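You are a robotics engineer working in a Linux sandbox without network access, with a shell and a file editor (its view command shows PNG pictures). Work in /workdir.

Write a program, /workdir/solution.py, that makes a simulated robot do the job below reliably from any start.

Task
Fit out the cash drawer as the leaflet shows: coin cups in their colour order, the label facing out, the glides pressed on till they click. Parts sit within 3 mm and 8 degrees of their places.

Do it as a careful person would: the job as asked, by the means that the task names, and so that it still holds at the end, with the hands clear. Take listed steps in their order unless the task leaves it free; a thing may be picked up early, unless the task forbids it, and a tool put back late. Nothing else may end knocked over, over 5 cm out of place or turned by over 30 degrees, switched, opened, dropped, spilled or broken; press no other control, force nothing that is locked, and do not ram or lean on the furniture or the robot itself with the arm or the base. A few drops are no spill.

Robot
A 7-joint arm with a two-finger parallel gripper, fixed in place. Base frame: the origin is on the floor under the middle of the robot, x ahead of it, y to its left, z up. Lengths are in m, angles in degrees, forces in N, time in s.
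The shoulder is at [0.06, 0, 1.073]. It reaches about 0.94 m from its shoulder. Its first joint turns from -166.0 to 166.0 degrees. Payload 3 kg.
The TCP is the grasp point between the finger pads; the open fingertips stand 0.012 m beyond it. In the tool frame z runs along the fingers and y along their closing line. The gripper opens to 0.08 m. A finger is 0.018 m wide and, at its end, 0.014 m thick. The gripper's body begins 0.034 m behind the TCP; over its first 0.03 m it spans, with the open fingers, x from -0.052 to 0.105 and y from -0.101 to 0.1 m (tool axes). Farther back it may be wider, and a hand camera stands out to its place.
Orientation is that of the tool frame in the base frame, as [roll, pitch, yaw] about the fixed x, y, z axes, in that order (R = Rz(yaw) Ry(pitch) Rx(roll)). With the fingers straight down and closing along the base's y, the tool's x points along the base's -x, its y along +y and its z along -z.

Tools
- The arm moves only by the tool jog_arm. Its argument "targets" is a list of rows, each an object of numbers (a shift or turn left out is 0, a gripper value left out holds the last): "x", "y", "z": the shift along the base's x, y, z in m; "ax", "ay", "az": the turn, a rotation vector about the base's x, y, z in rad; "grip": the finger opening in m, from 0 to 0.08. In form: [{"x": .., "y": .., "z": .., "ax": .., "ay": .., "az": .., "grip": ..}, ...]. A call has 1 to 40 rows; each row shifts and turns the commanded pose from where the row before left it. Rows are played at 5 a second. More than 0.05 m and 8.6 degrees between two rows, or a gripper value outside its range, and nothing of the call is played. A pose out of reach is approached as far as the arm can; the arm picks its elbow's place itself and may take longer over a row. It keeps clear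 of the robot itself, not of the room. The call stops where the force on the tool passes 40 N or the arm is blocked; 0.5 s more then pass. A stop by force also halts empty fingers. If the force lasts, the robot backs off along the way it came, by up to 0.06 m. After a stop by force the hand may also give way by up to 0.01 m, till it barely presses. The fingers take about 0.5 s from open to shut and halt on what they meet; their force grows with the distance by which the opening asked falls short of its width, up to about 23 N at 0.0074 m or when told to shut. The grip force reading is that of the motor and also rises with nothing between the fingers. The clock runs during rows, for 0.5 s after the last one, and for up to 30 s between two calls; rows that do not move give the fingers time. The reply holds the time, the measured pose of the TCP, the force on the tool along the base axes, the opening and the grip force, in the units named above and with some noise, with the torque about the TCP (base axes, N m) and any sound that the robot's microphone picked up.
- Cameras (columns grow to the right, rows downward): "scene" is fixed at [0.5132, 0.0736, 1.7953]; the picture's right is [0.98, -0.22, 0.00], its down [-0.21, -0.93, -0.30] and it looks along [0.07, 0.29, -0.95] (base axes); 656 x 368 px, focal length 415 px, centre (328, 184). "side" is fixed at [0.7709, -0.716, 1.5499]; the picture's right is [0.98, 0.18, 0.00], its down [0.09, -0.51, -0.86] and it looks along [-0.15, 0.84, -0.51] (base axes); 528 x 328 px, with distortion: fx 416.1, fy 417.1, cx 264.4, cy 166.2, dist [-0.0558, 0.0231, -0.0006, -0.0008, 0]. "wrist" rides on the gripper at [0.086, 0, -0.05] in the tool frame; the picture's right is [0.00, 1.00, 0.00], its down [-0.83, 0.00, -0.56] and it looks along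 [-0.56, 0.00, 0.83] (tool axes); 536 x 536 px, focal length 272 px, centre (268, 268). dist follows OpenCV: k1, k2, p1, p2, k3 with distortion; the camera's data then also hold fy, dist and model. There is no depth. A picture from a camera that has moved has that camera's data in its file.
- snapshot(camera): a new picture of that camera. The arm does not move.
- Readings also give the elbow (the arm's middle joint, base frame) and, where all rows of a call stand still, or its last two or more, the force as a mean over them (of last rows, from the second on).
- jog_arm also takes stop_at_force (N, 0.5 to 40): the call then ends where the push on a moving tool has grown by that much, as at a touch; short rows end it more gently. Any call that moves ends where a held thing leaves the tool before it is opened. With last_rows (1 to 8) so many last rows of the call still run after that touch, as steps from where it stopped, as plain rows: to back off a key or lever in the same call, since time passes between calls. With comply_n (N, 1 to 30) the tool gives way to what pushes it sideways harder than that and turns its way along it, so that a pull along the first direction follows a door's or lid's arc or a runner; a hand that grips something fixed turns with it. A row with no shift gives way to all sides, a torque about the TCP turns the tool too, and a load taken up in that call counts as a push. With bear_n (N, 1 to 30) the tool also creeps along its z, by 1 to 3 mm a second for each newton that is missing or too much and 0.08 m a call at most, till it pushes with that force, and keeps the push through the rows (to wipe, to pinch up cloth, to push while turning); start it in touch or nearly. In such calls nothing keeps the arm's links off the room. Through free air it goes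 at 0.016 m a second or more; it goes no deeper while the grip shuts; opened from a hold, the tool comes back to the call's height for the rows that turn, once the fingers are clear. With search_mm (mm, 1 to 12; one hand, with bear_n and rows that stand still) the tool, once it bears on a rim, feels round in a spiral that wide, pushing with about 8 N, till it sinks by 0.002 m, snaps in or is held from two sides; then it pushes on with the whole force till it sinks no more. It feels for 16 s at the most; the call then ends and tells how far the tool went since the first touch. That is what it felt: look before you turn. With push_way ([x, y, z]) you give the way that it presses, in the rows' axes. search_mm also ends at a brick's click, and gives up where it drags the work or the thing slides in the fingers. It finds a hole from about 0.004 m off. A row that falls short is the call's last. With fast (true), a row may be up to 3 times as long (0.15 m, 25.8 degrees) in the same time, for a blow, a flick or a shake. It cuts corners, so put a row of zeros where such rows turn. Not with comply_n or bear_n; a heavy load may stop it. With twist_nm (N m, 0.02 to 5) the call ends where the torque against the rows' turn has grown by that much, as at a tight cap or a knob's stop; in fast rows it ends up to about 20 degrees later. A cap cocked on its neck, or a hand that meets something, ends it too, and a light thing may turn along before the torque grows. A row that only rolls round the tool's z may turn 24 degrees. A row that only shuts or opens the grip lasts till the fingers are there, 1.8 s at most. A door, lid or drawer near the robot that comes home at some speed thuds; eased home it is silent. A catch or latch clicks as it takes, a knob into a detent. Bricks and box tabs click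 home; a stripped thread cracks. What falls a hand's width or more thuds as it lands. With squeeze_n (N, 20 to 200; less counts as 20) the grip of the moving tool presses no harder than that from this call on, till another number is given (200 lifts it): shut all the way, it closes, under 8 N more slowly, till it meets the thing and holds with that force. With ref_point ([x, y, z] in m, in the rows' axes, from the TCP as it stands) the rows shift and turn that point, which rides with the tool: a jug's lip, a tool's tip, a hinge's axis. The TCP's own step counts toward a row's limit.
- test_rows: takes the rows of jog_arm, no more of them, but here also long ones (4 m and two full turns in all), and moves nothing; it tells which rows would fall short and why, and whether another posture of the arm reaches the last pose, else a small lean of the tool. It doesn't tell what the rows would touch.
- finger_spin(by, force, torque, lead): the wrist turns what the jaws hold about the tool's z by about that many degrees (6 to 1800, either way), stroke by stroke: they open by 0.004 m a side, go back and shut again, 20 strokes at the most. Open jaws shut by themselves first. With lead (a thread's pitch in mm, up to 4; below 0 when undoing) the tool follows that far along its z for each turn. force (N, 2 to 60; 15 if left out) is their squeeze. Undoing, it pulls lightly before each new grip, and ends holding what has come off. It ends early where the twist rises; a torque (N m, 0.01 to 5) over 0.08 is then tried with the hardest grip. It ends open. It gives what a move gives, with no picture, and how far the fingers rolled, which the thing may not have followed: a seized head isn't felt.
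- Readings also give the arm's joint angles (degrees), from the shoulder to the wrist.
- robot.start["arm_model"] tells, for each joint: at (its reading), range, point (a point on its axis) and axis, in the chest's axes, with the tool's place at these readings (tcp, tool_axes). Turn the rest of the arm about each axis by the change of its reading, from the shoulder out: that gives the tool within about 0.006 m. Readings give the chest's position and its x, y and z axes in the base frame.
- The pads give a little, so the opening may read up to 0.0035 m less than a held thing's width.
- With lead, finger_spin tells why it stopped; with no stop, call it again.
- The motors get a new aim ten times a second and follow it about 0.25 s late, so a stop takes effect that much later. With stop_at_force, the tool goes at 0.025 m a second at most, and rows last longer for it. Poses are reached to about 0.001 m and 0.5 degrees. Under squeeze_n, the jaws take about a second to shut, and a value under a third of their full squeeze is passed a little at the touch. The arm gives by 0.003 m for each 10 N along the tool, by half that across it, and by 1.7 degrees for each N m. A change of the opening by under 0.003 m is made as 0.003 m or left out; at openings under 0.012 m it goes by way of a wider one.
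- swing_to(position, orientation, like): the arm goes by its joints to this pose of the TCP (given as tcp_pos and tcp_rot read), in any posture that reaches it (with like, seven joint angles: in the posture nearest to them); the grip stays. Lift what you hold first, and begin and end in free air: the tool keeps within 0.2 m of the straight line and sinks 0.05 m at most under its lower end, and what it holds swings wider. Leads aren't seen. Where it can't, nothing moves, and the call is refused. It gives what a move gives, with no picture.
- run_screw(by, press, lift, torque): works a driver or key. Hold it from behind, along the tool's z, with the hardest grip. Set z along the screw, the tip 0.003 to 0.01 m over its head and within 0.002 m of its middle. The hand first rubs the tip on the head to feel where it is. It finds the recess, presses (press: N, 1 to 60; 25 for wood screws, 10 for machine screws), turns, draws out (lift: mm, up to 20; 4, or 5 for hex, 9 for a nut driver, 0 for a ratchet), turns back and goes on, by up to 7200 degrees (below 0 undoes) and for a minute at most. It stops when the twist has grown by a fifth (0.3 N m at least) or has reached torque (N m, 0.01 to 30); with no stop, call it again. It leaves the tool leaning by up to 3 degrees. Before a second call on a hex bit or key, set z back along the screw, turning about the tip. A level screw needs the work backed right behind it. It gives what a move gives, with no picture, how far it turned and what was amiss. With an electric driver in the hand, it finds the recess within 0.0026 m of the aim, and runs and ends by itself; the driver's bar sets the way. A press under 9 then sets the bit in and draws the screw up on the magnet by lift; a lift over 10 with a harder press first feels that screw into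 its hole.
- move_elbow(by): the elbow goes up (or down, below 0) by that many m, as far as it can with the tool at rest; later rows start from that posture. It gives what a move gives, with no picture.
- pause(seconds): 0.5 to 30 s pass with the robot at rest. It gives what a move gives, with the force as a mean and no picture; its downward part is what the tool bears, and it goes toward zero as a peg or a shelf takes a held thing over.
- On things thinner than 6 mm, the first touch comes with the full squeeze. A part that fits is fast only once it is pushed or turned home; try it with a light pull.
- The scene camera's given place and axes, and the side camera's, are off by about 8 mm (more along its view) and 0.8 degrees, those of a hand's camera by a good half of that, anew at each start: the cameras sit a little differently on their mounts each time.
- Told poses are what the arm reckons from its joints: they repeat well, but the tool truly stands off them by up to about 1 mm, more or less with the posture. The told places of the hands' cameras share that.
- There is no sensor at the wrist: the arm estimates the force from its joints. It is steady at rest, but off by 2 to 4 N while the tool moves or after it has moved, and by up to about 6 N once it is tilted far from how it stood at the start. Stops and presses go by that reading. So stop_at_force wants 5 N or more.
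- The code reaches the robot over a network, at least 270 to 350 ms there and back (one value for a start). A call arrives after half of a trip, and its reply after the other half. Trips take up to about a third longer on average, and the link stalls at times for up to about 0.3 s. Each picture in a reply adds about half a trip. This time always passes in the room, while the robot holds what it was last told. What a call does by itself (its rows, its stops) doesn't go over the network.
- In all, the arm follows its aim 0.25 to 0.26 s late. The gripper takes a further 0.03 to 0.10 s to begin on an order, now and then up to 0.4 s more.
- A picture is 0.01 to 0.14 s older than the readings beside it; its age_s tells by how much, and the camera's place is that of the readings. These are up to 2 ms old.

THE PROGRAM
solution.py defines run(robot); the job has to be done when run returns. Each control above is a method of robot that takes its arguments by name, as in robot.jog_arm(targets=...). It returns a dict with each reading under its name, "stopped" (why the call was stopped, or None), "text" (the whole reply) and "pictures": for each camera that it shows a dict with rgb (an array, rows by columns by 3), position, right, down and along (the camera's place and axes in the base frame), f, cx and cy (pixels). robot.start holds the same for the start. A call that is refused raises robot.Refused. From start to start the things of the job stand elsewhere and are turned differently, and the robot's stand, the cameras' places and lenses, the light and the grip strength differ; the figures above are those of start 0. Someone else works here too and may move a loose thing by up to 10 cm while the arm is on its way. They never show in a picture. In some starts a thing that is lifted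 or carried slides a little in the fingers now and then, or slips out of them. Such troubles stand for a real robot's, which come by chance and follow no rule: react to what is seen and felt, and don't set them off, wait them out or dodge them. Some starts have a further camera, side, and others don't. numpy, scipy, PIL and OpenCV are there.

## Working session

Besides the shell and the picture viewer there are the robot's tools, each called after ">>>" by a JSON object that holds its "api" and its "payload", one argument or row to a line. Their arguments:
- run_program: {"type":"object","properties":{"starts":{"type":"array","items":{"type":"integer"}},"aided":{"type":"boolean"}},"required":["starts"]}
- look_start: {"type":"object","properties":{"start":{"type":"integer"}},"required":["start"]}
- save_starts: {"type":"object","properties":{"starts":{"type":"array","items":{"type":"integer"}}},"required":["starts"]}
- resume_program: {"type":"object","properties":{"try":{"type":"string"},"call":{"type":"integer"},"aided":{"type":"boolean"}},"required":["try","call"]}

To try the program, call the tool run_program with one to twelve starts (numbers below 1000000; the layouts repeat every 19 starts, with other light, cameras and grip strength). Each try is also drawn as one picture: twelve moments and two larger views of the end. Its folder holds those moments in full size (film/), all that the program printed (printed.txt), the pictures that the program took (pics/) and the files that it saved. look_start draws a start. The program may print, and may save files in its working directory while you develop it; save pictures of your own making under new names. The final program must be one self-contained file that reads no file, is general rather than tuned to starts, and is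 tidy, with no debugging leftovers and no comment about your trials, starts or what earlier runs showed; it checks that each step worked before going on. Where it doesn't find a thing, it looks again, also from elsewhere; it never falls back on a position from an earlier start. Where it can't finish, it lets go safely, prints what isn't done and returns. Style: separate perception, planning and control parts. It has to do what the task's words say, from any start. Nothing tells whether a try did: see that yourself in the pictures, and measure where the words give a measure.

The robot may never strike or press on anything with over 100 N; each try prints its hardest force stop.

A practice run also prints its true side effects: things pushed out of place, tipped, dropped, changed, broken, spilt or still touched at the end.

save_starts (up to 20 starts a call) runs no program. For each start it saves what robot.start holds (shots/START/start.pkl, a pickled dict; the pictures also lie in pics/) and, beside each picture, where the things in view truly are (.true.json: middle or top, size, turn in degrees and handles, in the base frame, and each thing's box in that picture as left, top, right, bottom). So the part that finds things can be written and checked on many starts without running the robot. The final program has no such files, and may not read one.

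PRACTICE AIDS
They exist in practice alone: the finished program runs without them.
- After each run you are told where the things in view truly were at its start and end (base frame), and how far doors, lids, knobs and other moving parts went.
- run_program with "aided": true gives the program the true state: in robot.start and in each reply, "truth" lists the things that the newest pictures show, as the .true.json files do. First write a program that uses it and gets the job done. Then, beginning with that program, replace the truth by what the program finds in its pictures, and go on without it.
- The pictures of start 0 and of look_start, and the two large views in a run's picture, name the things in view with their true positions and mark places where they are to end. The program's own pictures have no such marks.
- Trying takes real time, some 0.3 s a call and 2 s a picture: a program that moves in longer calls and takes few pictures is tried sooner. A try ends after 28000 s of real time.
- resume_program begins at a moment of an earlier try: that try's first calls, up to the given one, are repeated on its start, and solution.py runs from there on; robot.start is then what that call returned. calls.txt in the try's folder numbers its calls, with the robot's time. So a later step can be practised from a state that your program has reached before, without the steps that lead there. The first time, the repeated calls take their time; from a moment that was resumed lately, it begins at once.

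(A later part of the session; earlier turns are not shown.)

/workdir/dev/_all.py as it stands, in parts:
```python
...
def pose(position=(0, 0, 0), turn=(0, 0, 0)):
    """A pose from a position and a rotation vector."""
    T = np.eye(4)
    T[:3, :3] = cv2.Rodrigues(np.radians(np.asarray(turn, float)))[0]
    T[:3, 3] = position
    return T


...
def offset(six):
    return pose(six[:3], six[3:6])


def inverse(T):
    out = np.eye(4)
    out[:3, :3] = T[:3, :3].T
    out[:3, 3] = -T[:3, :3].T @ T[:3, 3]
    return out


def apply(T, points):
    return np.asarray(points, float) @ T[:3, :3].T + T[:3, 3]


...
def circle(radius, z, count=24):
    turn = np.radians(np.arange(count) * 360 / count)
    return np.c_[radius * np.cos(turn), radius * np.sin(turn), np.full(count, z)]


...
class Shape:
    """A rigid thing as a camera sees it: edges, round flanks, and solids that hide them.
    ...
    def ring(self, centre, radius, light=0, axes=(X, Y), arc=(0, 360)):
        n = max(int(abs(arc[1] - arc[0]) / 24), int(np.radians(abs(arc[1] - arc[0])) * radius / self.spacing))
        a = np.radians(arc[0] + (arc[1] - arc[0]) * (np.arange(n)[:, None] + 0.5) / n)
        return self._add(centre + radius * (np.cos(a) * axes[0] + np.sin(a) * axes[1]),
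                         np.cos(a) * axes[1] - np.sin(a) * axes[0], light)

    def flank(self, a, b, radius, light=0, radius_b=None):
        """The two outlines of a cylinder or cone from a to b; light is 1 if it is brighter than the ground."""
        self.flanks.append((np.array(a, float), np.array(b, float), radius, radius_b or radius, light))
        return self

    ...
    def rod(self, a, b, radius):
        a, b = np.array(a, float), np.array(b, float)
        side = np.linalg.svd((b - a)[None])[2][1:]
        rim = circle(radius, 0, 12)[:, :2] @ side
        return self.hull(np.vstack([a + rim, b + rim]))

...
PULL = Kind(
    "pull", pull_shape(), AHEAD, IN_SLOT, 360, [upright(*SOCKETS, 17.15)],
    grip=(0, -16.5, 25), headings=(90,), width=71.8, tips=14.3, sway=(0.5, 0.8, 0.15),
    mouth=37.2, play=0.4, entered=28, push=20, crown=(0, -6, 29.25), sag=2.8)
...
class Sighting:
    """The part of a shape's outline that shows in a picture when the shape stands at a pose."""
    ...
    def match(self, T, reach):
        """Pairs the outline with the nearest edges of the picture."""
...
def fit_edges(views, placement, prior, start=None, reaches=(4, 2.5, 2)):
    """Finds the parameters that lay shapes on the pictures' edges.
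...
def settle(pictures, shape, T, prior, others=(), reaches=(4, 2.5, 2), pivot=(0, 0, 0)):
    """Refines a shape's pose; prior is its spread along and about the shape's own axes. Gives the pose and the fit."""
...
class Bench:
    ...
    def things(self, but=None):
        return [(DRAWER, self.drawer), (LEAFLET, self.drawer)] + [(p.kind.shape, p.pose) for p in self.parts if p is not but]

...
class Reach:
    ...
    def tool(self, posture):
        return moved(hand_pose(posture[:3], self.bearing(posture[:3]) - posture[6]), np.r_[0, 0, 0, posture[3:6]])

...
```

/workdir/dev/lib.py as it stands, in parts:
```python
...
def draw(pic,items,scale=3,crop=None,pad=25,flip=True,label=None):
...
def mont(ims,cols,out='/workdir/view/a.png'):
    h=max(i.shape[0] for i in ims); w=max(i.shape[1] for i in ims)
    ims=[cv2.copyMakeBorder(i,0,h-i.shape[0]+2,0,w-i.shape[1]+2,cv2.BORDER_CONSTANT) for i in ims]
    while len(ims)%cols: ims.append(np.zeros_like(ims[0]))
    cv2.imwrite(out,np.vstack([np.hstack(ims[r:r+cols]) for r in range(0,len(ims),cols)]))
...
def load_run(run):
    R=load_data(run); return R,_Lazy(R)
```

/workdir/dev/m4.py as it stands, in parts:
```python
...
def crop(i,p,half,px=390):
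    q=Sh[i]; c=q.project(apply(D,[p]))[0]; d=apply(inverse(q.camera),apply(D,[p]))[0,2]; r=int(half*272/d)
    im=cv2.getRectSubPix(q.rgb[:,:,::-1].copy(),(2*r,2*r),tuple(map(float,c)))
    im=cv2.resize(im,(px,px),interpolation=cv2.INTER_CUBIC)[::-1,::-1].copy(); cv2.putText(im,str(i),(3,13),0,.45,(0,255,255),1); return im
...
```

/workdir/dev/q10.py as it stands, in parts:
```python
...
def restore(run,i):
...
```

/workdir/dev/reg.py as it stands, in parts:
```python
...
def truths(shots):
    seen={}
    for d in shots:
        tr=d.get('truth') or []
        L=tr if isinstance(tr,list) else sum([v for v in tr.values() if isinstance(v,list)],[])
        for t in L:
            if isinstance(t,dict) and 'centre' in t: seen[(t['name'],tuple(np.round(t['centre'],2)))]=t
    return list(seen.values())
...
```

```bash
cd /workdir; cat src/20_shapes.py; sed -n 95,249p src/10_geometry.py
```

```text
# ----------------------------------------------------------------------------
# The shapes of the things
#
# The drawer's frame lies on the table under the middle of its tray: x to the right, y to the
# rear.  A part's frame lies at the middle of its foot and has the drawer's axes once it is fitted.
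# ----------------------------------------------------------------------------

RIM, FLOOR, FRONT = 53.0, 6.0, -121.85
CELLS = (-108.0, -36.0, 36.0, 108.0)
CROSS_GUIDES, LONG_GUIDE, PIN_ROW = (-72.0, 0.0, 72.0), -46.75, 84.0
POCKET, HOLDER, SOCKETS = (89.95, -110.8), (-91.9, -123.6), (0.0, -128.2)
STUDS = [(x, y) for y in (80.1, -76.8) for x in (-155.1, 155.1)]
BOARDS = [((-395, -210, 0), (-195, 105, 18)), ((195, -205, 0), (400, 90, 12))]
TABLE_EDGE = -254.0


def drawer_shape():
    shape = Shape(2.5)
    x, y, (px, py), hx = 143.35, 99.77, POCKET, HOLDER[0]
    shape.line((-148, FRONT, RIM), (px - 9, FRONT, RIM), 1).line((px + 9, FRONT, RIM), (148, FRONT, RIM), 1)
    shape.line((-140, -y, RIM), (140, -y, RIM), -1).line((-140, y, RIM), (140, y, RIM), 1)
    shape.line((-140, 102.95, RIM), (140, 102.95, RIM), -1).line((-140, FRONT, 3.3), (140, FRONT, 3.3), 1)
    shape.path([(px + a, py + b, RIM) for a, b in
                ((-6.6, -7.4), (-15.4, -7.4), (-15.4, 7.4), (15.4, 7.4), (15.4, -7.4), (6.6, -7.4))], 1)
    shape.block((-152, FRONT, 0), (152, -y, RIM)).block((-146, y, 0), (146, 103, RIM))
    for side in (-1, 1):
        shape.line((side * 164, -97, 52.85), (side * 164, 98, 52.85), side)
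        shape.line((side * x, -97, RIM), (side * x, 97, RIM), -side)
        shape.line((side * 152.1, -120, RIM), (side * 152.1, -102, RIM), side)
        shape.line((px + side * 6.6, FRONT, 37), (px + side * 6.6, FRONT, 52))
        shape.block((side * x, -y, 0), (side * 164, 103, 52.85))
        socket = np.array([side * 32, SOCKETS[1], 0])
        shape.ring(socket + 37.15 * Z, 3.2, -1).flank(socket + 16 * Z, socket + 33 * Z, 6.7)
        shape.rod(socket + 14 * Z, socket + 36.5 * Z, 6.6)
        shape.line((hx + side * 28.2, -128.4, 17), (hx + side * 28.2, -128.4, 42))
        shape.line((hx + side * 22.75, -128.4, 20), (hx + side * 22.75, -128.4, 40))
        shape.block((hx + side * 22.75, -128.4, 15.4), (hx + side * 28.2, FRONT, 41))
        for wall in (-1, 1):
            shape.line((side * 138, LONG_GUIDE + wall * 1.3, 10), (side * 138, LONG_GUIDE + wall * 1.3, 42), wall * side)
            for guide in CROSS_GUIDES:
                shape.line((guide + wall * 1.3, side * 95, 10), (guide + wall * 1.3, side * 95, 42), -wall * side)
    for cell in CELLS:
        shape.flank((cell, PIN_ROW, 14), (cell, PIN_ROW, 40), 2.95)
    for stud in STUDS:
        shape.flank((*stud, 54), (*stud, 59), 2.4).rod((*stud, RIM), (*stud, 61), 2.3)
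    return shape


def leaflet_shape():
    """The room that the leaflet and its stand take up behind the drawer."""
    return Shape().hull([(x, y, z) for x in (-225, 225) for y, z in ((128, 0), (132, 40), (277, 322), (330, 0))])


def ground_shape():
    """What a fallen part may lie on or against: the boards and the rack round the drawer, its floor and its pins."""
    shape = Shape().block(*BOARDS[0]).block(*BOARDS[1]).block((-149, -213, 0), (149, -177, 18))
    shape.margin = -2.5
    for cell in CELLS:
        shape.rod((cell, PIN_ROW, 0), (cell, PIN_ROW, 45), 3)
    return shape.block((-146, -100, 0), (146, 100, FLOOR))


def divider_shape(half, slots=()):
    shape = Shape(2.0)
    cuts = [-half] + [slot + side * 3.8 for slot in slots for side in (-1, 1)] + [half]
    for a, b in zip(cuts[::2], cuts[1::2]):
        shape.line((a + 1, -1, 44), (b - 1, -1, 44), 1).line((a + 1, 1, 44), (b - 1, 1, 44), -1)
    for x, y in grid((-half, half), (-1, 1)):
        shape.line((x, y, 20), (x, y, 43))
    return shape.block((-half, -1, 0), (half, 1, 44))


def sheet_shape(length, height):
    """A plate as it shows from any side."""
    return Shape(2.5).body(grid((-length / 2, length / 2), (-1, 1), (0, height)))


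def plate_marks(length, height, xs, faces, low, high):
    """Upright lines on a plate's faces: the sides of its notches, or the strokes of its print."""
    shape = Shape(1.0)
    for x, y in grid(xs, faces):
        shape.line((x, y, low), (x, y, high))
    return shape.block((-length / 2, -1, 0), (length / 2, 1, height))


def plate_ends(length, height):
    """The two ends of a plate's bright top edge."""
    shape = Shape(0.25)
    for side in (-1, 1):
        shape.line((side * length / 2, -0.6, height), (side * length / 2, 0.6, height), side)
    return shape


def plate_corners(length, height):
    """The four corners of a plate that is seen edge-on."""
    shape = Shape(0.25)
    for x, z in grid((-length / 2, length / 2), (0, height)):
        shape.line((x, -0.6, z), (x, 0.6, z))
    return shape.block((-length / 2, -1, 0), (length / 2, 1, height))


def weight_shape():
    shape = Shape(2.0)
    shape.ring(36.8 * Z, 3.25, -1).body(np.vstack([circle(7, 2), circle(7, 36.1), circle(6.2, 36.9)]))
    tongue = np.vstack([circle(11.1, 0), [(-14.5, -68, 0), (-9, -76.1, 0), (9, -76.1, 0), (14.5, -68, 0)]])
    return shape.body(np.vstack([tongue, tongue + 2 * Z]), -1)


def cup_shape():
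    shape = Shape(2.5)
    shape.body(np.vstack([rounded(28.3, 20.3, 5.3, 0.2), rounded(30, 22, 7, 2.8), rounded(30, 22, 7, 33.4)]))
    shape.path(rounded(28.27, 20.23, 5.5, 33.65), -1, closed=True)
    return shape.body(grid((-1.4, 1.4), (-19, 19), (33, 45.7)))


LOCK_BODY, BARREL = ((-15, -7, 0), (15, 7, 30)), pose((0, -7, 18.45), (90, 0, 0))


def lock_shape():
    shape = Shape(1.5).block(*LOCK_BODY).body(apply(BARREL, np.vstack([circle(5.9, 0), circle(5.9, 4.6), circle(5, 5.5)])))
    shape.path([(-15, -7, 30), (15, -7, 30), (15, 7, 30), (-15, 7, 30)], closed=True)
    for x, y in grid((-15, 15), (-7, 7)):
        shape.line((x, y, 12), (x, y, 29))
    return shape.box((-7.8, -1.8, 30), (7.8, 1.8, 44))


def label_shape():
    shape = Shape(1.5)
    shape.line((-24, -1, 38), (24, -1, 38), 1).line((-24, 1, 38), (24, 1, 38), -1)
    for x, y in grid((-25, 25), (-1, 1)):
        shape.line((x, y, 12), (x, y, 37))
    return shape.block((-25, -1, 0), (25, 1, 38))


def pull_shape():
    """The pull's frame lies midway between the tips of its pins."""
    shape = Shape(1.5)
    for x in (-31.9, 31.9):
        shape.ring((x, 0, 29.05), 3.95).flank((x, 0, 21), (x, 0, 27.5), 5.35).rod((x, 0, 20), (x, 0, 28.3), 5.25)
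        shape.flank((x, 0, 12), (x, 0, 19), 3.0).rod((x, 0, 0), (x, 0, 20), 2.9)
        shape.flank((x, -7, 24.1), (x, -19, 24.1), 3.75).rod((x, 0, 24.1), (x, -24, 24.1), 3.7)
    return shape.flank((-24, -25.85, 24.1), (24, -25.85, 24.1), 3.95).rod((-30, -25.85, 24.1), (30, -25.85, 24.1), 3.8)


def glide_shape():
    return Shape(1.5).ring(12 * Z, 6.85).body(np.vstack([circle(8, 0), circle(8, 10.7), circle(6.85, 12)]))


FINGERTIP = 12.0


def finger_shape(opening):
    """The two fingers, in the tool frame."""
    shape, gap = Shape(), opening / 2
    shape.margin = 0.0
    for side in (-1, 1):
        shape.block((-10, side * (gap - 0.3), -10), (10, side * (gap + 14.5), 12))
        shape.hull(np.vstack([grid((-10.5, 10.5), side * (gap + np.array([5, 15.5])), [-6]),
                              grid((-12, 12), side * (gap + np.array([13, 27])), [-24]),
                              grid((-12, 12), side * (gap + np.array([13, 29])), [-40])]))
    return shape


def opening_for(width):
    return min(80.0, max(width + 10, 15))


@functools.cache
def hand_points(opening):
    """Points on the hand wherever it could come to touch something, in the tool frame."""
    def skin(low, high, step=6.0):
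        points = grid(*(np.linspace(a, b, max(2, math.ceil(abs(b - a) / step) + 1)) for a, b in zip(low, high)))
        return points[((points == low) | (points == high)).any(1)]

    gap = opening / 2
    fingers = np.vstack([skin((-9, gap, -6), (9, gap + 14, 12), 3)]
                        + [skin((-11, gap + out - 8, z), (11, gap + out, z - 0.1))
                           for out, z in ((17, -11), (20.5, -16), (24, -21), (27, -26))])
    return np.vstack([fingers, fingers * (1, -1, 1), skin((-23, -101, -40), (23, 101, -34)),
                      skin((68, -17, -85), (105, 17, -44)), skin((-52, -60, -85), (-30, 60, -42), 8),
                      skin((-45, -104, -150), (35, 104, -60), 25), skin((-55, -55, -300), (55, 55, -150), 40)])


DRAWER, LEAFLET, GROUND = drawer_shape(), leaflet_shape(), ground_shape()
TABLE = Shape().block((-900, TABLE_EDGE, -900), (900, 900, 0))


def span(half, step):
    n = int(round(half / step))
    return np.arange(-n, n + 1) * step


def circle(radius, z, count=24):
    turn = np.radians(np.arange(count) * 360 / count)
    return np.c_[radius * np.cos(turn), radius * np.sin(turn), np.full(count, z)]


def rounded(half_x, half_y, radius, z):
    """The corners of a level rectangle with round corners, anticlockwise."""
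    arcs = apply(upright(0, 0, 0, 11.25), circle(radius / math.cos(math.radians(11.25)), z, 16))
    return arcs + np.sign(arcs) * (half_x - radius, half_y - radius, 0)


MAP_CELLS, CELL = 300, 5.0


def cells(points):
    """The rows and columns in a height map at which points lie."""
    return tuple(np.clip(points[..., axis] / CELL + MAP_CELLS / 2, 0, MAP_CELLS - 1).round().astype(np.int32) for axis in (1, 0))


def height_map(solids, level):
    """A map of the tops of solids, given by their corners, that stand on a level."""
    heights = np.full((MAP_CELLS, MAP_CELLS), level, np.float32)
    for corners in sorted(solids, key=lambda corners: corners[:, 2].max()):
        cv2.fillConvexPoly(heights, cv2.convexHull(np.stack(cells(corners)[::-1], 1)), max(level, corners[:, 2].max()))
    return heights


class Shape:
    """A rigid thing as a camera sees it: edges, round flanks, and solids that hide them.

    An edge's light is 1 where its left side is the brighter one, -1 where its right side is,
    and 0 where either may be.
    """

    def __init__(self, spacing=2.0):
        self.spacing = spacing
        self.points = np.zeros((0, 3))
        self.tangents = np.zeros((0, 3))
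        self.lights = np.zeros(0)
        self.flanks = []
        self.bodies = []
        self.solids = []
        self.corners = []
        self.margin = 0.7

    def _add(self, points, tangents, light):
        self.lights = np.r_[self.lights, np.full(len(points), light)]
        self.points = np.vstack([self.points, points])
        self.tangents = np.vstack([self.tangents, unit(tangents)])
        return self

    def _stations(self, length):
        n = max(2, int(length / self.spacing))
        return (np.arange(n)[:, None] + 0.5) / n

    def line(self, a, b, light=0):
        a, b = np.array(a, float), np.array(b, float)
        s = self._stations(np.linalg.norm(b - a))
        return self._add(a + s * (b - a), np.tile(b - a, (len(s), 1)), light)

    def path(self, corners, light=0, closed=False):
        for a, b in zip(corners, list(corners[1:]) + ([corners[0]] if closed else [])):
            self.line(a, b, light)
        return self

    def ring(self, centre, radius, light=0, axes=(X, Y), arc=(0, 360)):
        n = max(int(abs(arc[1] - arc[0]) / 24), int(np.radians(abs(arc[1] - arc[0])) * radius / self.spacing))
        a = np.radians(arc[0] + (arc[1] - arc[0]) * (np.arange(n)[:, None] + 0.5) / n)
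        return self._add(centre + radius * (np.cos(a) * axes[0] + np.sin(a) * axes[1]),
                         np.cos(a) * axes[1] - np.sin(a) * axes[0], light)

    def flank(self, a, b, radius, light=0, radius_b=None):
        """The two outlines of a cylinder or cone from a to b; light is 1 if it is brighter than the ground."""
        self.flanks.append((np.array(a, float), np.array(b, float), radius, radius_b or radius, light))
        return self

    def hull(self, corners):
        self.solids.append(np.unique(ConvexHull(corners).equations.round(6), axis=0))
        self.corners.append(np.asarray(corners, float))
        return self

    def body(self, corners, light=0):
        """A convex solid that shows by its silhouette; light is 1 if it is brighter than the ground."""
        self.bodies.append((np.asarray(corners, float), light))
        return self.hull(corners)

    def block(self, low, high):
        return self.hull(grid(*zip(low, high)))

    def rod(self, a, b, radius):
        a, b = np.array(a, float), np.array(b, float)
        side = np.linalg.svd((b - a)[None])[2][1:]
        rim = circle(radius, 0, 12)[:, :2] @ side
        return self.hull(np.vstack([a + rim, b + rim]))

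    def box(self, low, high):
        """A solid block with all its edges."""
        corners = grid(*zip(low, high))
        for i, j in itertools.combinations(range(8), 2):
            if np.count_nonzero(corners[i] != corners[j]) == 1:
                self.line(corners[i], corners[j])
        return self.block(low, high)

    def hides(self, points, eye, margin=-0.3):
        """Which points have one of the solids, grown by margin, between them and the eye."""
        hidden = np.zeros(len(points), bool)
        for planes in self.solids:
            at_point = points @ planes[:, :3].T + planes[:, 3] - margin
            at_eye = planes[:, :3] @ eye + planes[:, 3] - margin
            cross = at_point / np.where(at_point == at_eye, 1e-9, at_point - at_eye)
            enter = np.where(at_point > 0, np.where(at_eye > 0, 2, cross), 0).max(1)
            leave = np.where((at_point <= 0) & (at_eye > 0), cross, 1).min(1)
            hidden |= enter < leave
        return hidden

    def distance(self, points):
        """About how far the nearest of the points is from the solids; below zero inside them."""
        return min((points @ planes[:, :3].T + planes[:, 3]).max(1).min() for planes in self.solids)

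    def outline(self, eye):
        """Points, tangents and lights of all that shows from the eye."""
        points, tangents, lights = [self.points], [self.tangents], [self.lights]
        for a, b, ra, rb, light in self.flanks:
            axis = unit(b - a)
            across = (eye - a) - axis * ((eye - a) @ axis)
            cos = max(ra, rb) / max(np.linalg.norm(across), 1e-6)
            s = self._stations(np.linalg.norm(b - a))
            for side in (-1, 1) if cos < 0.8 else ():
                out = cos * unit(across) + side * math.sqrt(1 - cos ** 2) * np.cross(axis, unit(across))
                start, run = a + ra * out, b - a + (rb - ra) * out
                points.append(start + s * run)
                tangents.append(np.tile(unit(run), (len(s), 1)))
                lights.append(np.full(len(s), side * light))
        for corners, light in self.bodies:
            ahead = unit(corners.mean(0) - eye)
            right = np.linalg.svd(ahead[None])[2][1]
            local = (corners - eye) @ np.c_[right, np.cross(right, ahead), ahead]
            rim = corners[cv2.convexHull((local[:, :2] / local[:, 2:]).astype(np.float32), returnPoints=False)[:, 0]]
            runs = np.roll(rim, -1, 0) - rim
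            ends = np.cumsum(np.linalg.norm(runs, axis=1))
            s = self._stations(ends[-1])[:, 0] * ends[-1]
            side = np.searchsorted(ends, s)
            points.append(rim[side] + runs[side] - (ends[side] - s)[:, None] * unit(runs[side]))
            tangents.append(unit(runs[side]))
            lights.append(np.full(len(s), light))
        points, tangents, lights = np.vstack(points), np.vstack(tangents), np.concatenate(lights)
        shown = ~self.hides(points, eye)
        return points[shown], tangents[shown], lights[shown]
```

```bash
cd /workdir; cat > dev/q50.py <<'E'
from q10 import *
ims=[]
for run,i in [('038_start87',58),('038_start84',None),('038_start89',None)]:
    R,P=load_run(run)
    if i is None: i=[k for k,d in enumerate(R['shots']) if any(o[0]=='pull' for o in d.get('overlay',[]))][0]
    R,P,b,pl=restore(run,i); p=[q for q in b.parts if q.kind is PULL][0]; pic=P[i]
    T,fit=settle([pic],PULL.shape,p.pose,(.7,.7,.4,PULL.sag/3,0,.5),b.things(p),(6,4,2.5,2),PULL.grip)
    s=Sighting(pic,PULL.shape,T,b.things(p)).match(T,2)
    print(run,i,fit.x,fit.support,np.percentile(s.strength,[10,30,50,70,90]),np.percentile(abs(s.distance),[10,30,50,70,90]))
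    a=s.pixels; crop=(*np.maximum(a.min(0)-15,0).astype(int),*np.minimum(a.max(0)+15,pic.size).astype(int))
    ims.append(draw(pic,[],scale=5,crop=crop,flip=False)); im=ims[-1].copy()
    for q,n,d,st in zip(s.pixels,s.normals,s.distance,s.strength):
        c=(0,255,0) if abs(d)<1 and st>1.8 else (0,255,255) if abs(d)<1 else (0,0,255)
        cv2.circle(im,tuple(((q-crop[:2]+.5)*5-.5).round().astype(int)),2,c,-1)
    ims.append(im)
mont(ims[::2]+ims[1::2],3)
E
cd dev && python q50.py
```

```text
Traceback (most recent call last):
  File "/workdir/dev/q50.py", line 6, in <module>
    R,P,b,pl=restore(run,i); p=[q for q in b.parts if q.kind is PULL][0]; pic=P[i]
             ~~~~~~~^^^^^^^
  File "/workdir/dev/q10.py", line 8, in restore
    if p.kind is CUP: p.colour=min([t for t in L if 'cup' in t['name']],key=lambda t:np.linalg.norm(1000*np.array(t['centre'])-p.pose[:3,3]))['name'].split()[0]
                               ~~~^^^^^^^^^^^^^^^^^^^^^^^^^^^^^^^^^^^^^^^^^^^^^^^^^^^^^^^^^^^^^^^^^^^^^^^^^^^^^^^^^^^^^^^^^^^^^^^^^^^^^^^^^^^
ValueError: min() iterable argument is empty
```

View /workdir/view/a.png

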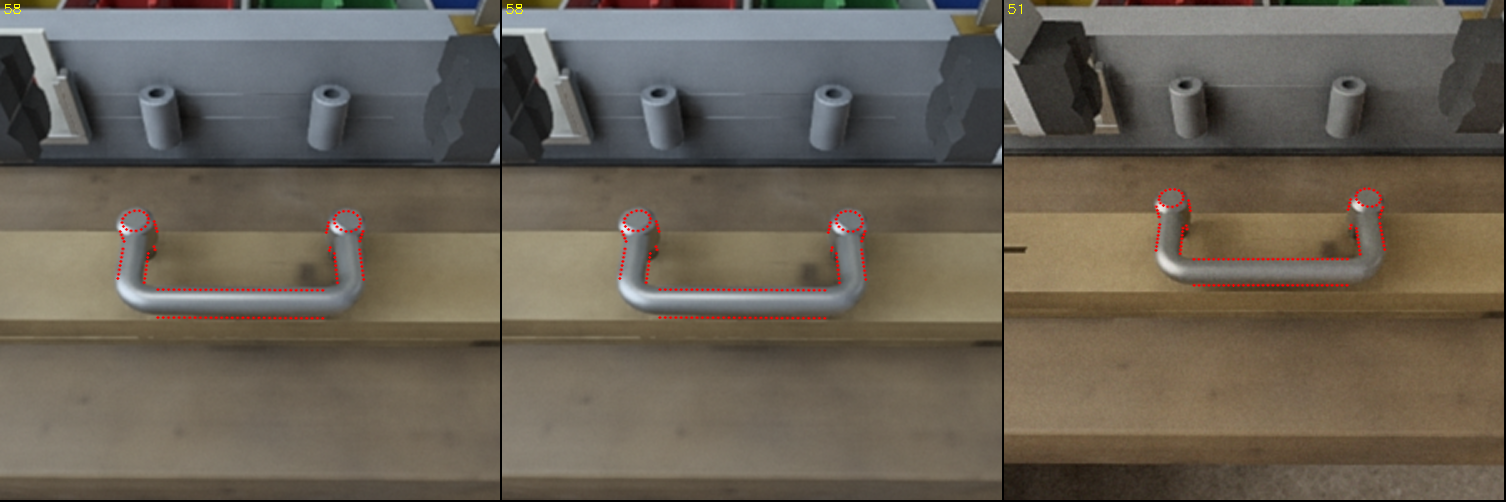

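```bash
cd /workdir/dev; sed -i "s/if p.kind is CUP: p.colour=min(/if p.kind is CUP and L: p.colour=min(/" q10.py; python q50.py
```

```text
038_start87 58 [-0.08 -0.64  0.36  0.85 -0.    0.35] 0.5 [ 4.02  9.14 11.54 14.77 20.82] [0.05 0.38 1.02 1.55 1.97]
038_start84 57 [-0.5   0.2  -0.35  0.1   0.   -0.19] 0.8783783783783784 [ 4.83  6.95  9.86 13.93 23.32] [0.04 0.11 0.27 0.55 1.09]
038_start89 51 [-0.25 -0.11  0.19  0.62  0.    0.04] 0.7905405405405406 [ 0.    5.69  9.32 12.56 17.54] [0.04 0.17 0.34 0.56 2.25]
```

View /workdir/view/a.png

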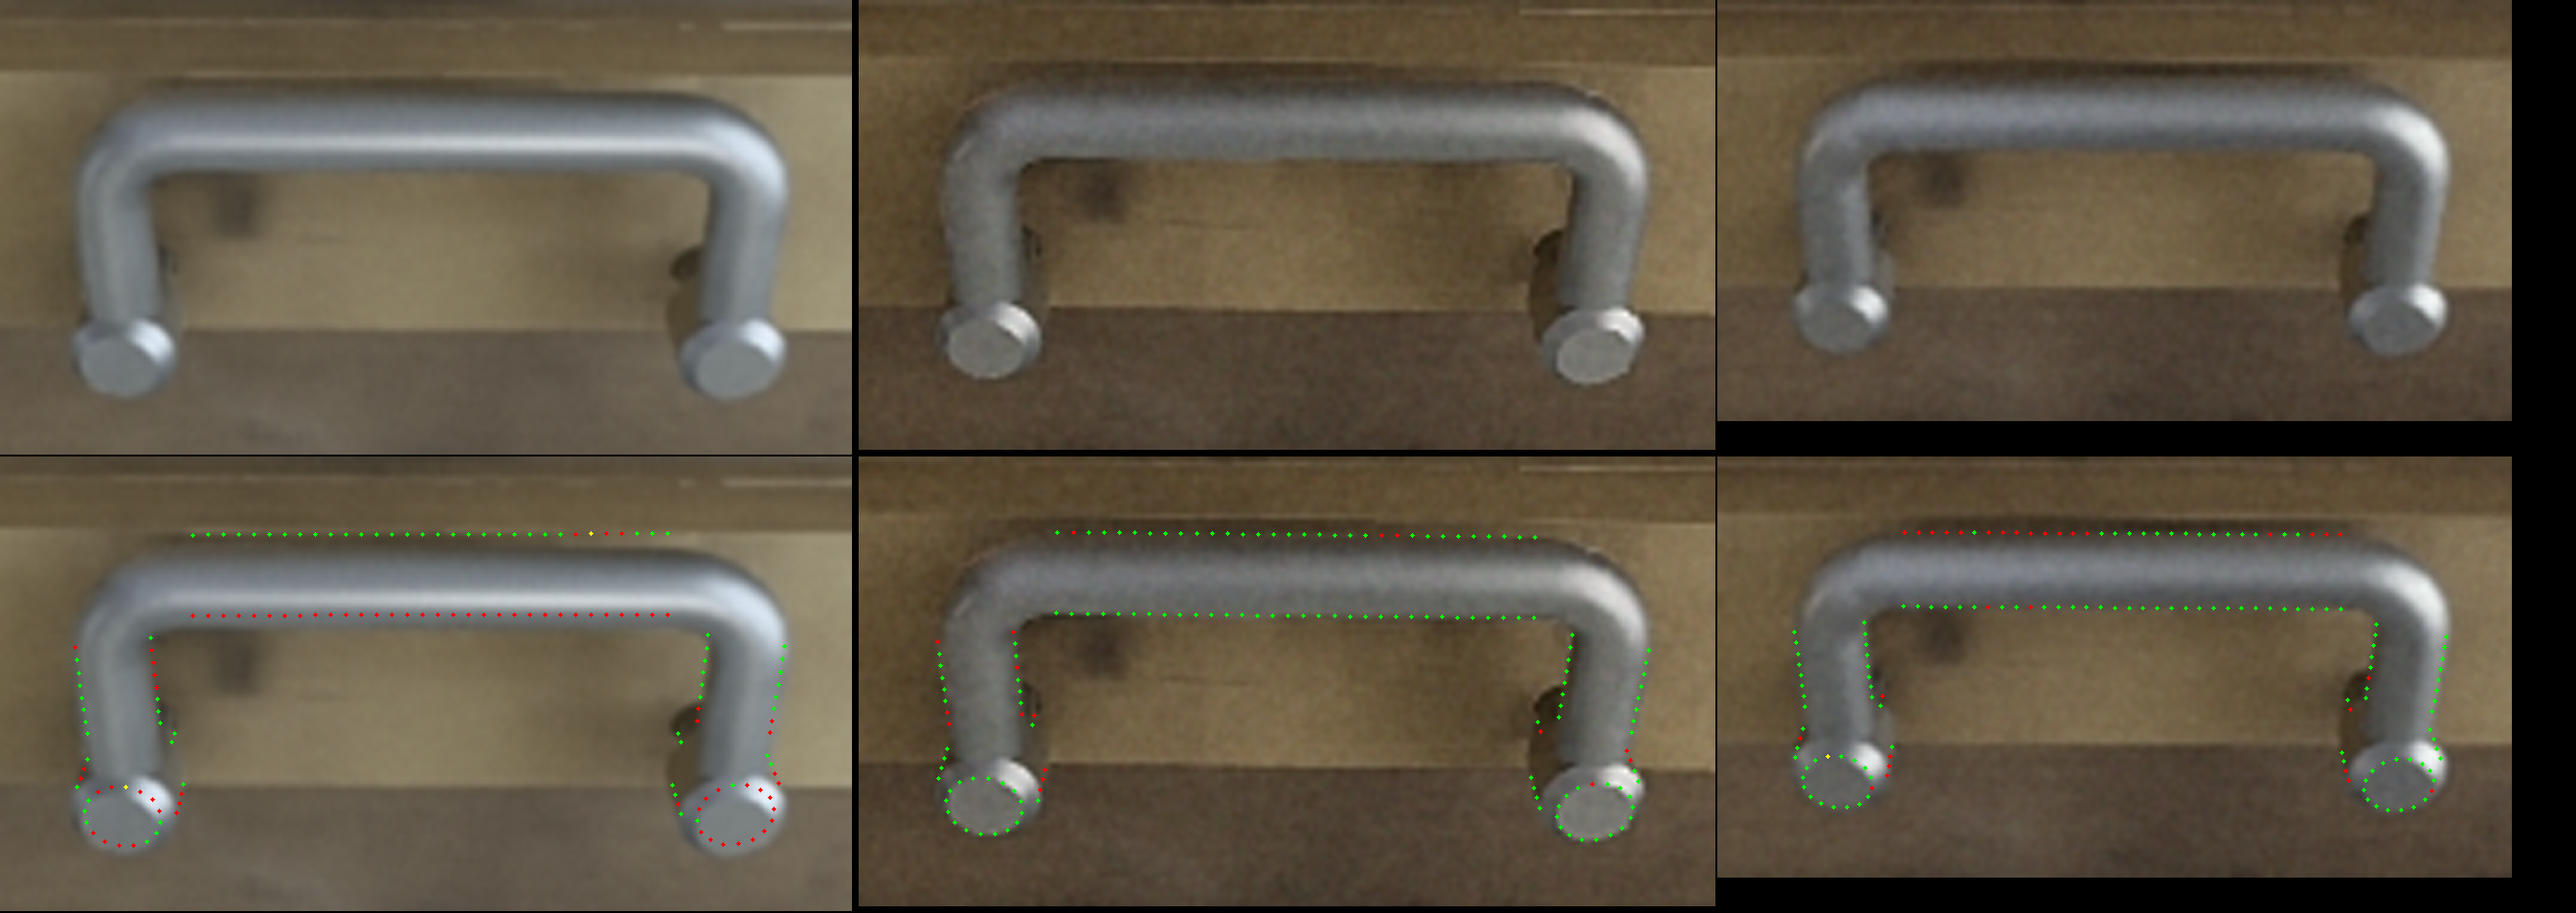

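```bash
cd /workdir/dev; cat > q51.py <<'E'
from q10 import *
import glob
for run,idx in [('038_start87',[58,61,64])]+[(r.split('/')[-1],None) for r in sorted(glob.glob('../runs/03[018]*'))]:
    R,P=load_run(run)
    if idx is None:
        idx=[k for k,d in enumerate(R['shots']) if any(o[0]=='pull' for o in d.get('overlay',[]))][:1]
    for i in idx:
        R,P,b,pl=restore(run,i); p=[q for q in b.parts if q.kind is PULL][0]; pic=P[i]; out=[]
        prior=(.7,.7,.4,PULL.sag/3,0,.5)
        T0,f0=settle([pic],PULL.shape,p.pose,prior,b.things(p),(6,4,2.5,2),PULL.grip)
        for dy in (-2,-1,0,1,2):
            T,fit=settle([pic],PULL.shape,p.pose@pose(dy*Y),prior,b.things(p),(2.5,2,2),PULL.grip)
            out.append((fit.support,T))
        s,T=max(out,key=lambda a:a[0])
        print(run,i,round(f0.support,2),np.array([o[0] for o in out]),apply(inverse(p.pose)@T0,PULL.grip)-PULL.grip,apply(inverse(p.pose)@T,PULL.grip)-PULL.grip,flush=True)
E
python q51.py
```

```text
038_start87 58 0.5 [0.62 0.64 0.7  0.68 0.68] [-0.08 -0.64  0.36] [-0.1   0.47  0.59]
038_start87 61 0.46 [0.64 0.65 0.47 0.65 0.66] [-0.68  0.03  0.13] [-0.67  1.22 -0.14]
038_start87 64 0.43 [0.42 0.65 0.43 0.61 0.63] [-0.26  0.25 -0.02] [-0.06 -0.81  0.1 ]
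030_start60 71 0.91 [0.76 0.9  0.91 0.91 0.57] [ 0.1  -0.27  0.5 ] [ 0.11 -0.27  0.5 ]
030_start61 64 0.77 [0.5  0.68 0.78 0.77 0.55] [ 0.5  -0.13  0.37] [ 0.48 -0.11  0.33]
030_start62 63 0.69 [0.78 0.65 0.96 0.98 0.97] [-0.17 -0.96 -0.38] [-0.06  0.59  0.2 ]
030_start64 50 0.89 [0.61 0.9  0.91 0.89 0.59] [-0.17  0.08  0.15] [-0.18  0.07  0.16]
030_start65 52 0.85 [0.61 0.69 0.85 0.83 0.6 ] [0.04 0.08 0.13] [0.04 0.08 0.14]
031_start66 50 0.84 [0.59 0.83 0.84 0.74 0.49] [-0.02 -0.05  0.03] [-0.02 -0.05  0.03]
031_start67 50 0.83 [0.59 0.83 0.84 0.82 0.54] [-0.18  0.17 -0.26] [-0.19  0.17 -0.27]
031_start68 50 0.85 [0.5  0.86 0.85 0.49 0.49] [-0.35 -0.04 -0.8 ] [-0.33 -0.16 -0.67]
031_start69 50 0.87 [0.51 0.87 0.86 0.86 0.49] [-0.24 -0.21 -0.08] [-0.23 -0.32  0.02]
031_start70 51 0.94 [0.64 0.66 0.94 0.96 0.67] [-0.6   0.53  0.49] [-0.61  0.6   0.39]
031_start71 51 0.93 [0.62 0.93 0.93 0.93 0.76] [-0.11 -0.17 -0.04] [-0.11 -0.16 -0.04]
038_start84 57 0.88 [0.56 0.88 0.88 0.86 0.57] [-0.5   0.2  -0.35] [-0.5   0.12 -0.26]
038_start85 51 0.79 [0.41 0.49 0.49 0.78 0.79] [-0.5   1.03  0.38] [-0.52  1.23  0.15]
038_start86 61 0.94 [0.57 0.57 0.93 0.93 0.53] [-0.35  0.33  0.03] [-0.35  0.34  0.03]
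038_start87 58 0.5 [0.62 0.64 0.7  0.68 0.68] [-0.08 -0.64  0.36] [-0.1   0.47  0.59]
038_start88 51 0.89 [0.76 0.9  0.91 0.9  0.58] [-0.25 -0.07 -0.34] [-0.25 -0.07 -0.32]
038_start89 51 0.79 [0.58 0.8  0.79 0.79 0.61] [-0.25 -0.11  0.19] [-0.23 -0.23  0.34]
```

```bash
cd /workdir/dev; cat > q52.py <<'E'
from q10 import *
import glob
def variant(bar,ring):
    shape = Shape(1.5)
    for x in (-31.9, 31.9):
        shape.spacing=ring
        shape.ring((x, 0, 29.05), 3.95)
        shape.flank((x, 0, 21), (x, 0, 27.5), 5.35).rod((x, 0, 20), (x, 0, 28.3), 5.25)
        shape.flank((x, 0, 12), (x, 0, 19), 3.0).rod((x, 0, 0), (x, 0, 20), 2.9)
        shape.flank((x, -7, 24.1), (x, -19, 24.1), 3.75).rod((x, 0, 24.1), (x, -24, 24.1), 3.7)
    shape.spacing=1.5
    for a,b in bar: shape.flank((a, -25.85, 24.1), (b, -25.85, 24.1), 3.95)
    return shape.rod((-30, -25.85, 24.1), (30, -25.85, 24.1), 3.8)
V=[PULL.shape,variant([(-24,-18),(18,24)],.8),variant([],.8)]
for run,idx in [('038_start87',[61,64])]+[(r.split('/')[-1],None) for r in sorted(glob.glob('../runs/0[23][7-9018]*')) if r>'../runs/027']:
    try: R,P=load_run(run)
    except Exception as e: continue
    if idx is None:
        idx=[k for k,d in enumerate(R['shots']) if any(o[0]=='pull' for o in d.get('overlay',[]))][:1]
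    for i in idx:
        R,P,b,pl=restore(run,i); p=[q for q in b.parts if q.kind is PULL][0]; pic=P[i]; line=''
        prior=(.7,.7,.4,PULL.sag/3,0,.5)
        L=[t for t in truths(R['shots'][i:i+1]) if 'pull' in t['name']]
        for sh in V:
            out=[settle([pic],sh,p.pose@pose(dy*Y),prior,b.things(p),(2.5,2,2),PULL.grip) for dy in (-1.5,0,1.5)]
            out.append(settle([pic],sh,p.pose,prior,b.things(p),(6,4,2.5,2),PULL.grip))
            T,f=max(out,key=lambda a:a[1].merit)
            head=lambda T:apply(inverse(p.pose)@T,(0,0,29))-(0,0,29)
            line+=f' | {out[-1][1].support:.2f} {f.support:.2f} y {head(out[-1][0])[1]:5.2f} {head(T)[1]:5.2f} z {head(T)[2]:5.2f}'
        print(run,i,line,flush=True)
E
python q52.py
```

```text
038_start87 61  | 0.46 0.66 y -0.03  1.19 z -0.17 | 0.72 0.72 y  1.42  1.42 z -0.70 | 0.66 0.66 y  1.43  1.43 z -0.71
038_start87 64  | 0.43 0.65 y  0.24 -0.87 z  0.19 | 0.70 0.75 y  1.58  1.78 z -0.37 | 0.71 0.73 y  1.63  1.96 z -0.52
029_start50 18  | 0.81 0.81 y  0.96  0.96 z  0.93 | 0.88 0.88 y  0.81  0.81 z  1.06 | 0.89 0.89 y  0.98  0.98 z  0.99
029_start51 18  | 0.82 0.83 y -1.33 -1.45 z -0.11 | 0.86 0.86 y -1.21 -1.32 z -0.16 | 0.84 0.85 y -1.05 -1.05 z -0.39
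029_start52 18  | 0.95 0.95 y -0.27 -0.25 z  0.40 | 0.95 0.95 y -0.39 -0.52 z  0.71 | 0.94 0.94 y -0.31 -0.52 z  0.70
029_start53 18  | 0.68 0.80 y -0.96  1.07 z  0.62 | 0.82 0.83 y  0.95  0.97 z  0.75 | 0.82 0.82 y  0.90  0.93 z  0.79
029_start54 18  | 0.78 0.85 y -1.26  0.72 z  0.48 | 0.79 0.82 y  0.52  0.65 z  0.56 | 0.76 0.79 y  0.50  0.71 z  0.51
029_start55 18  | 0.84 0.84 y -0.49 -0.60 z  0.61 | 0.82 0.82 y -0.41 -0.25 z  0.36 | 0.80 0.80 y -0.24 -0.24 z  0.42
030_start60 71  | 0.91 0.91 y -0.32 -0.32 z  0.67 | 0.91 0.92 y -0.25 -0.05 z  0.46 | 0.91 0.91 y -0.11 -0.11 z  0.54
030_start61 64  | 0.77 0.78 y -0.19 -0.17 z  0.58 | 0.85 0.86 y -0.16 -0.16 z  0.66 | 0.85 0.85 y -0.03 -0.01 z  0.52
030_start62 63  | 0.69 0.97 y -1.00  0.61 z  0.32 | 0.94 0.94 y  0.57  0.57 z  0.47 | 0.92 0.93 y  0.61  0.61 z  0.43
030_start64 50  | 0.89 0.91 y  0.04  0.04 z  0.31 | 0.92 0.92 y -0.14 -0.15 z  0.57 | 0.90 0.91 y -0.08 -0.09 z  0.52
030_start65 52  | 0.85 0.85 y -0.00 -0.01 z  0.48 | 0.88 0.90 y -0.04  0.12 z  0.45 | 0.85 0.88 y  0.08  0.30 z  0.32
031_start66 50  | 0.84 0.84 y -0.12 -0.12 z  0.31 | 0.83 0.85 y -0.09  0.03 z  0.21 | 0.82 0.82 y  0.10  0.26 z  0.02
031_start67 50  | 0.83 0.84 y  0.12  0.12 z -0.06 | 0.85 0.87 y  0.14  0.04 z  0.03 | 0.83 0.84 y  0.27  0.42 z -0.25
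031_start68 50  | 0.85 0.85 y -0.03 -0.03 z -0.84 | 0.80 0.83 y -0.01 -0.00 z -0.88 | 0.85 0.85 y  0.08  0.08 z -0.93
031_start69 50  | 0.87 0.87 y -0.23 -0.23 z -0.00 | 0.85 0.88 y -0.26 -0.04 z -0.14 | 0.83 0.86 y -0.08  0.11 z -0.27
031_start70 51  | 0.94 0.96 y  0.44  0.55 z  0.71 | 0.92 0.94 y  0.48  0.58 z  0.75 | 0.91 0.92 y  0.60  0.76 z  0.60
031_start71 51  | 0.93 0.93 y -0.20 -0.20 z  0.10 | 0.92 0.94 y -0.03 -0.21 z  0.15 | 0.92 0.95 y  0.19  0.36 z -0.31
038_start84 57  | 0.88 0.88 y  0.19  0.19 z -0.32 | 0.87 0.88 y  0.25  0.24 z -0.35 | 0.88 0.89 y  0.30  0.29 z -0.39
038_start85 51  | 0.79 0.79 y  0.99  0.99 z  0.54 | 0.78 0.78 y  0.92  1.08 z  0.53 | 0.81 0.81 y  0.86  0.86 z  0.73
038_start86 61  | 0.94 0.94 y  0.30  0.30 z  0.15 | 0.88 0.88 y  0.31  0.45 z  0.06 | 0.86 0.87 y  0.31  0.54 z  0.00
038_start87 58  | 0.50 0.70 y -0.70  0.45 z  0.69 | 0.85 0.85 y  0.41  0.41 z  0.78 | 0.84 0.84 y  0.37  0.37 z  0.81
038_start88 51  | 0.89 0.91 y -0.10 -0.10 z -0.20 | 0.89 0.92 y  0.04 -0.17 z  0.04 | 0.90 0.91 y  0.13 -0.18 z  0.04
038_start89 51  | 0.79 0.79 y -0.15 -0.15 z  0.37 | 0.82 0.85 y -0.14  0.13 z  0.15 | 0.88 0.89 y  0.10  0.40 z -0.05
```

```bash
cd /workdir/dev; cat reg.py; cat > q53.py <<'E'
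from q10 import *
import glob
exec(open('q52.py').read().split('V=[')[0].split('import glob')[1])
V=[PULL.shape,variant([(-24,-18),(18,24)],.8)]
for run in [r.split('/')[-1] for r in sorted(glob.glob('../runs/03[018]*'))]:
    R,P=load_run(run)
    idx=[k for k,d in enumerate(R['shots']) if any(o[0]=='pull' for o in d.get('overlay',[])) and d['opening']<76][:1]
    for i in idx:
        R,P,b,pl=restore(run,i); p=[q for q in b.parts if q.kind is PULL][0]; pic=P[i]; line=''
        held=inverse(pic.tool)@[o[1] for o in R['shots'][i]['overlay'] if o[0]=='pull'][0]
        for sh in V:
            for dx in (-1,0,1):
                g=pose(dx*X)@held
                fit = fit_edges([(pic, sh, ())], lambda x:[pic.tool@offset(x)@g], (0.6, 0.15, 1.0, *PULL.sway), reaches=(6, 4, 2.5, 2))
                e=apply(inverse(held)@offset(fit.x)@g,(0,0,0))
                line+=f' {fit.support:.2f} {e[1]:5.2f} {e[2]:5.2f};'
            line+=' |'
        print(run,i,line,flush=True)
E
python q53.py
```

```text
from lib import *
def truths(shots):
    seen={}
    for d in shots:
        tr=d.get('truth') or []
        L=tr if isinstance(tr,list) else sum([v for v in tr.values() if isinstance(v,list)],[])
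        for t in L:
            if isinstance(t,dict) and 'centre' in t: seen[(t['name'],tuple(np.round(t['centre'],2)))]=t
    return list(seen.values())
def survey(run):
    R=load_data(run)
    W=[d for d in R['shots'] if d['camera']=='wrist'][:12]
    P=[Picture(d,d['tool'],d['opening']).mounted(R['mount']) for d in W]
    b=Bench(P[0]); b.drawer=R['drawer']; b.mount=R['mount']; P=P[2:]; b.balance(P[0])
    pics={AHEAD:[P[0],P[1],P[9]],RIGHT:[P[3],P[4]],LEFT:[P[6],P[7]],LEAFLET:[P[5]]}
    return b,pics,truths(W[2:])
def check(b,L):
    out=[f'MISSING {k.name}' for k in KINDS if b.missing(k)]
    for p in b.parts:
        c=p.kind.corners; mid=apply(p.pose,(c.min(0)+c.max(0))/2)
        M=[t for t in L if p.kind.name.split()[-1] in t['name']]
        if not M: continue
        t=min(M,key=lambda t:np.linalg.norm(1000*np.array(t['centre'])-mid)); e=(mid-1000*np.array(t['centre']))@b.drawer[:3,:3]
        if np.linalg.norm(e)>4 and p.kind is not GLIDE or p.kind is CUP and p.colour not in t['name']: out.append(f'{p.kind.name} {p.colour or ""} {e.round(1)}')
    return out
if __name__=='__main__':
    runs=sys.argv[1:] or [r for r in sorted(os.listdir('/workdir/runs')) if r>='015' and os.path.exists(f'/workdir/runs/{r}/data.pkl') and r[:3]!='018']
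    for run in runs:
        b,pics,L=survey(run)
        for k in KINDS: b.search(k,pics[k.store],k.store)
        print(run,len(L),check(b,L),flush=True)
030_start60 72  0.91  0.37  0.79; 0.92 -0.08  0.94; 0.85 -0.51  1.07; | 0.86  0.51  0.75; 0.85  0.24  0.84; 0.85 -0.07  0.95; |
030_start61 65  0.94  0.05  0.32; 0.94 -0.14  0.41; 0.94 -0.35  0.50; | 0.94 -0.04  0.39; 0.93 -0.21  0.46; 0.91 -0.39  0.54; |
030_start62 64  0.93  0.57  0.80; 0.90  0.30  0.89; 0.87 -0.02  1.00; | 0.93  0.69  0.76; 0.88  0.45  0.85; 0.81  0.22  0.93; |
030_start64 51  0.95 -0.41  0.83; 0.93 -0.65  0.93; 0.88 -0.93  1.06; | 0.91 -0.45  0.86; 0.90 -0.70  0.97; 0.86 -0.93  1.06; |
030_start65 53  0.90  0.44  1.13; 0.92  0.23  1.20; 0.96 -0.11  1.34; | 0.96  0.12  1.35; 0.94 -0.15  1.47; 0.92 -0.38  1.56; |
031_start66 51  0.92  0.70  0.02; 0.86  0.48  0.09; 0.83  0.25  0.16; | 0.89  0.78  0.02; 0.85  0.55  0.10; 0.80  0.40  0.14; |
031_start67 51  0.69  1.38 -0.32; 0.81  1.07 -0.07; 0.79  0.62  0.01; | 0.91  2.13 -0.20; 0.88  1.90 -0.14; 0.88  1.68 -0.09; |
031_start68 51  0.86  0.73  0.00; 0.85  0.40  0.11; 0.84 -0.15  0.24; | 0.81  0.92 -0.06; 0.78  0.73  0.01; 0.80  0.50  0.08; |
031_start69 51  0.88  0.71  0.02; 0.89  0.38  0.15; 0.83 -0.10  0.30; | 0.83  0.89 -0.06; 0.82  0.61  0.05; 0.79  0.28  0.17; |
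031_start70 52  0.97  0.82 -0.07; 0.98  0.59  0.02; 0.92  0.11  0.21; | 0.94  0.87 -0.07; 0.96  0.63  0.03; 0.94  0.30  0.16; |
031_start71 52  0.93  1.10 -0.14; 0.93  0.74  0.02; 0.86 -0.13  0.38; | 0.86  1.11 -0.11; 0.88  0.61  0.10; 0.81 -0.14  0.38; |
038_start84 58  0.91  0.12 -0.16; 0.89 -0.13 -0.08; 0.87 -0.43  0.02; | 0.90  0.24 -0.19; 0.90  0.07 -0.14; 0.90 -0.10 -0.09; |
038_start85 52  0.84  0.02 -0.02; 0.81 -0.20  0.05; 0.81 -0.41  0.11; | 0.77  0.20 -0.07; 0.78  0.01 -0.01; 0.75 -0.18  0.04; |
038_start86 62  0.92  0.05 -0.07; 0.88 -0.16  0.00; 0.89 -0.43  0.09; | 0.89  0.18 -0.11; 0.90  0.03 -0.06; 0.84 -0.12 -0.01; |
038_start88 52  0.86  0.31 -0.17; 0.85  0.04 -0.06; 0.85 -0.67  0.23; | 0.84  0.48 -0.21; 0.79  0.25 -0.12; 0.82 -0.06 -0.00; |
038_start89 52  0.94  0.29 -0.13; 0.95  0.06 -0.03; 0.95 -0.21  0.08; | 0.92  0.40 -0.18; 0.90  0.22 -0.09; 0.90  0.04 -0.02; |
```

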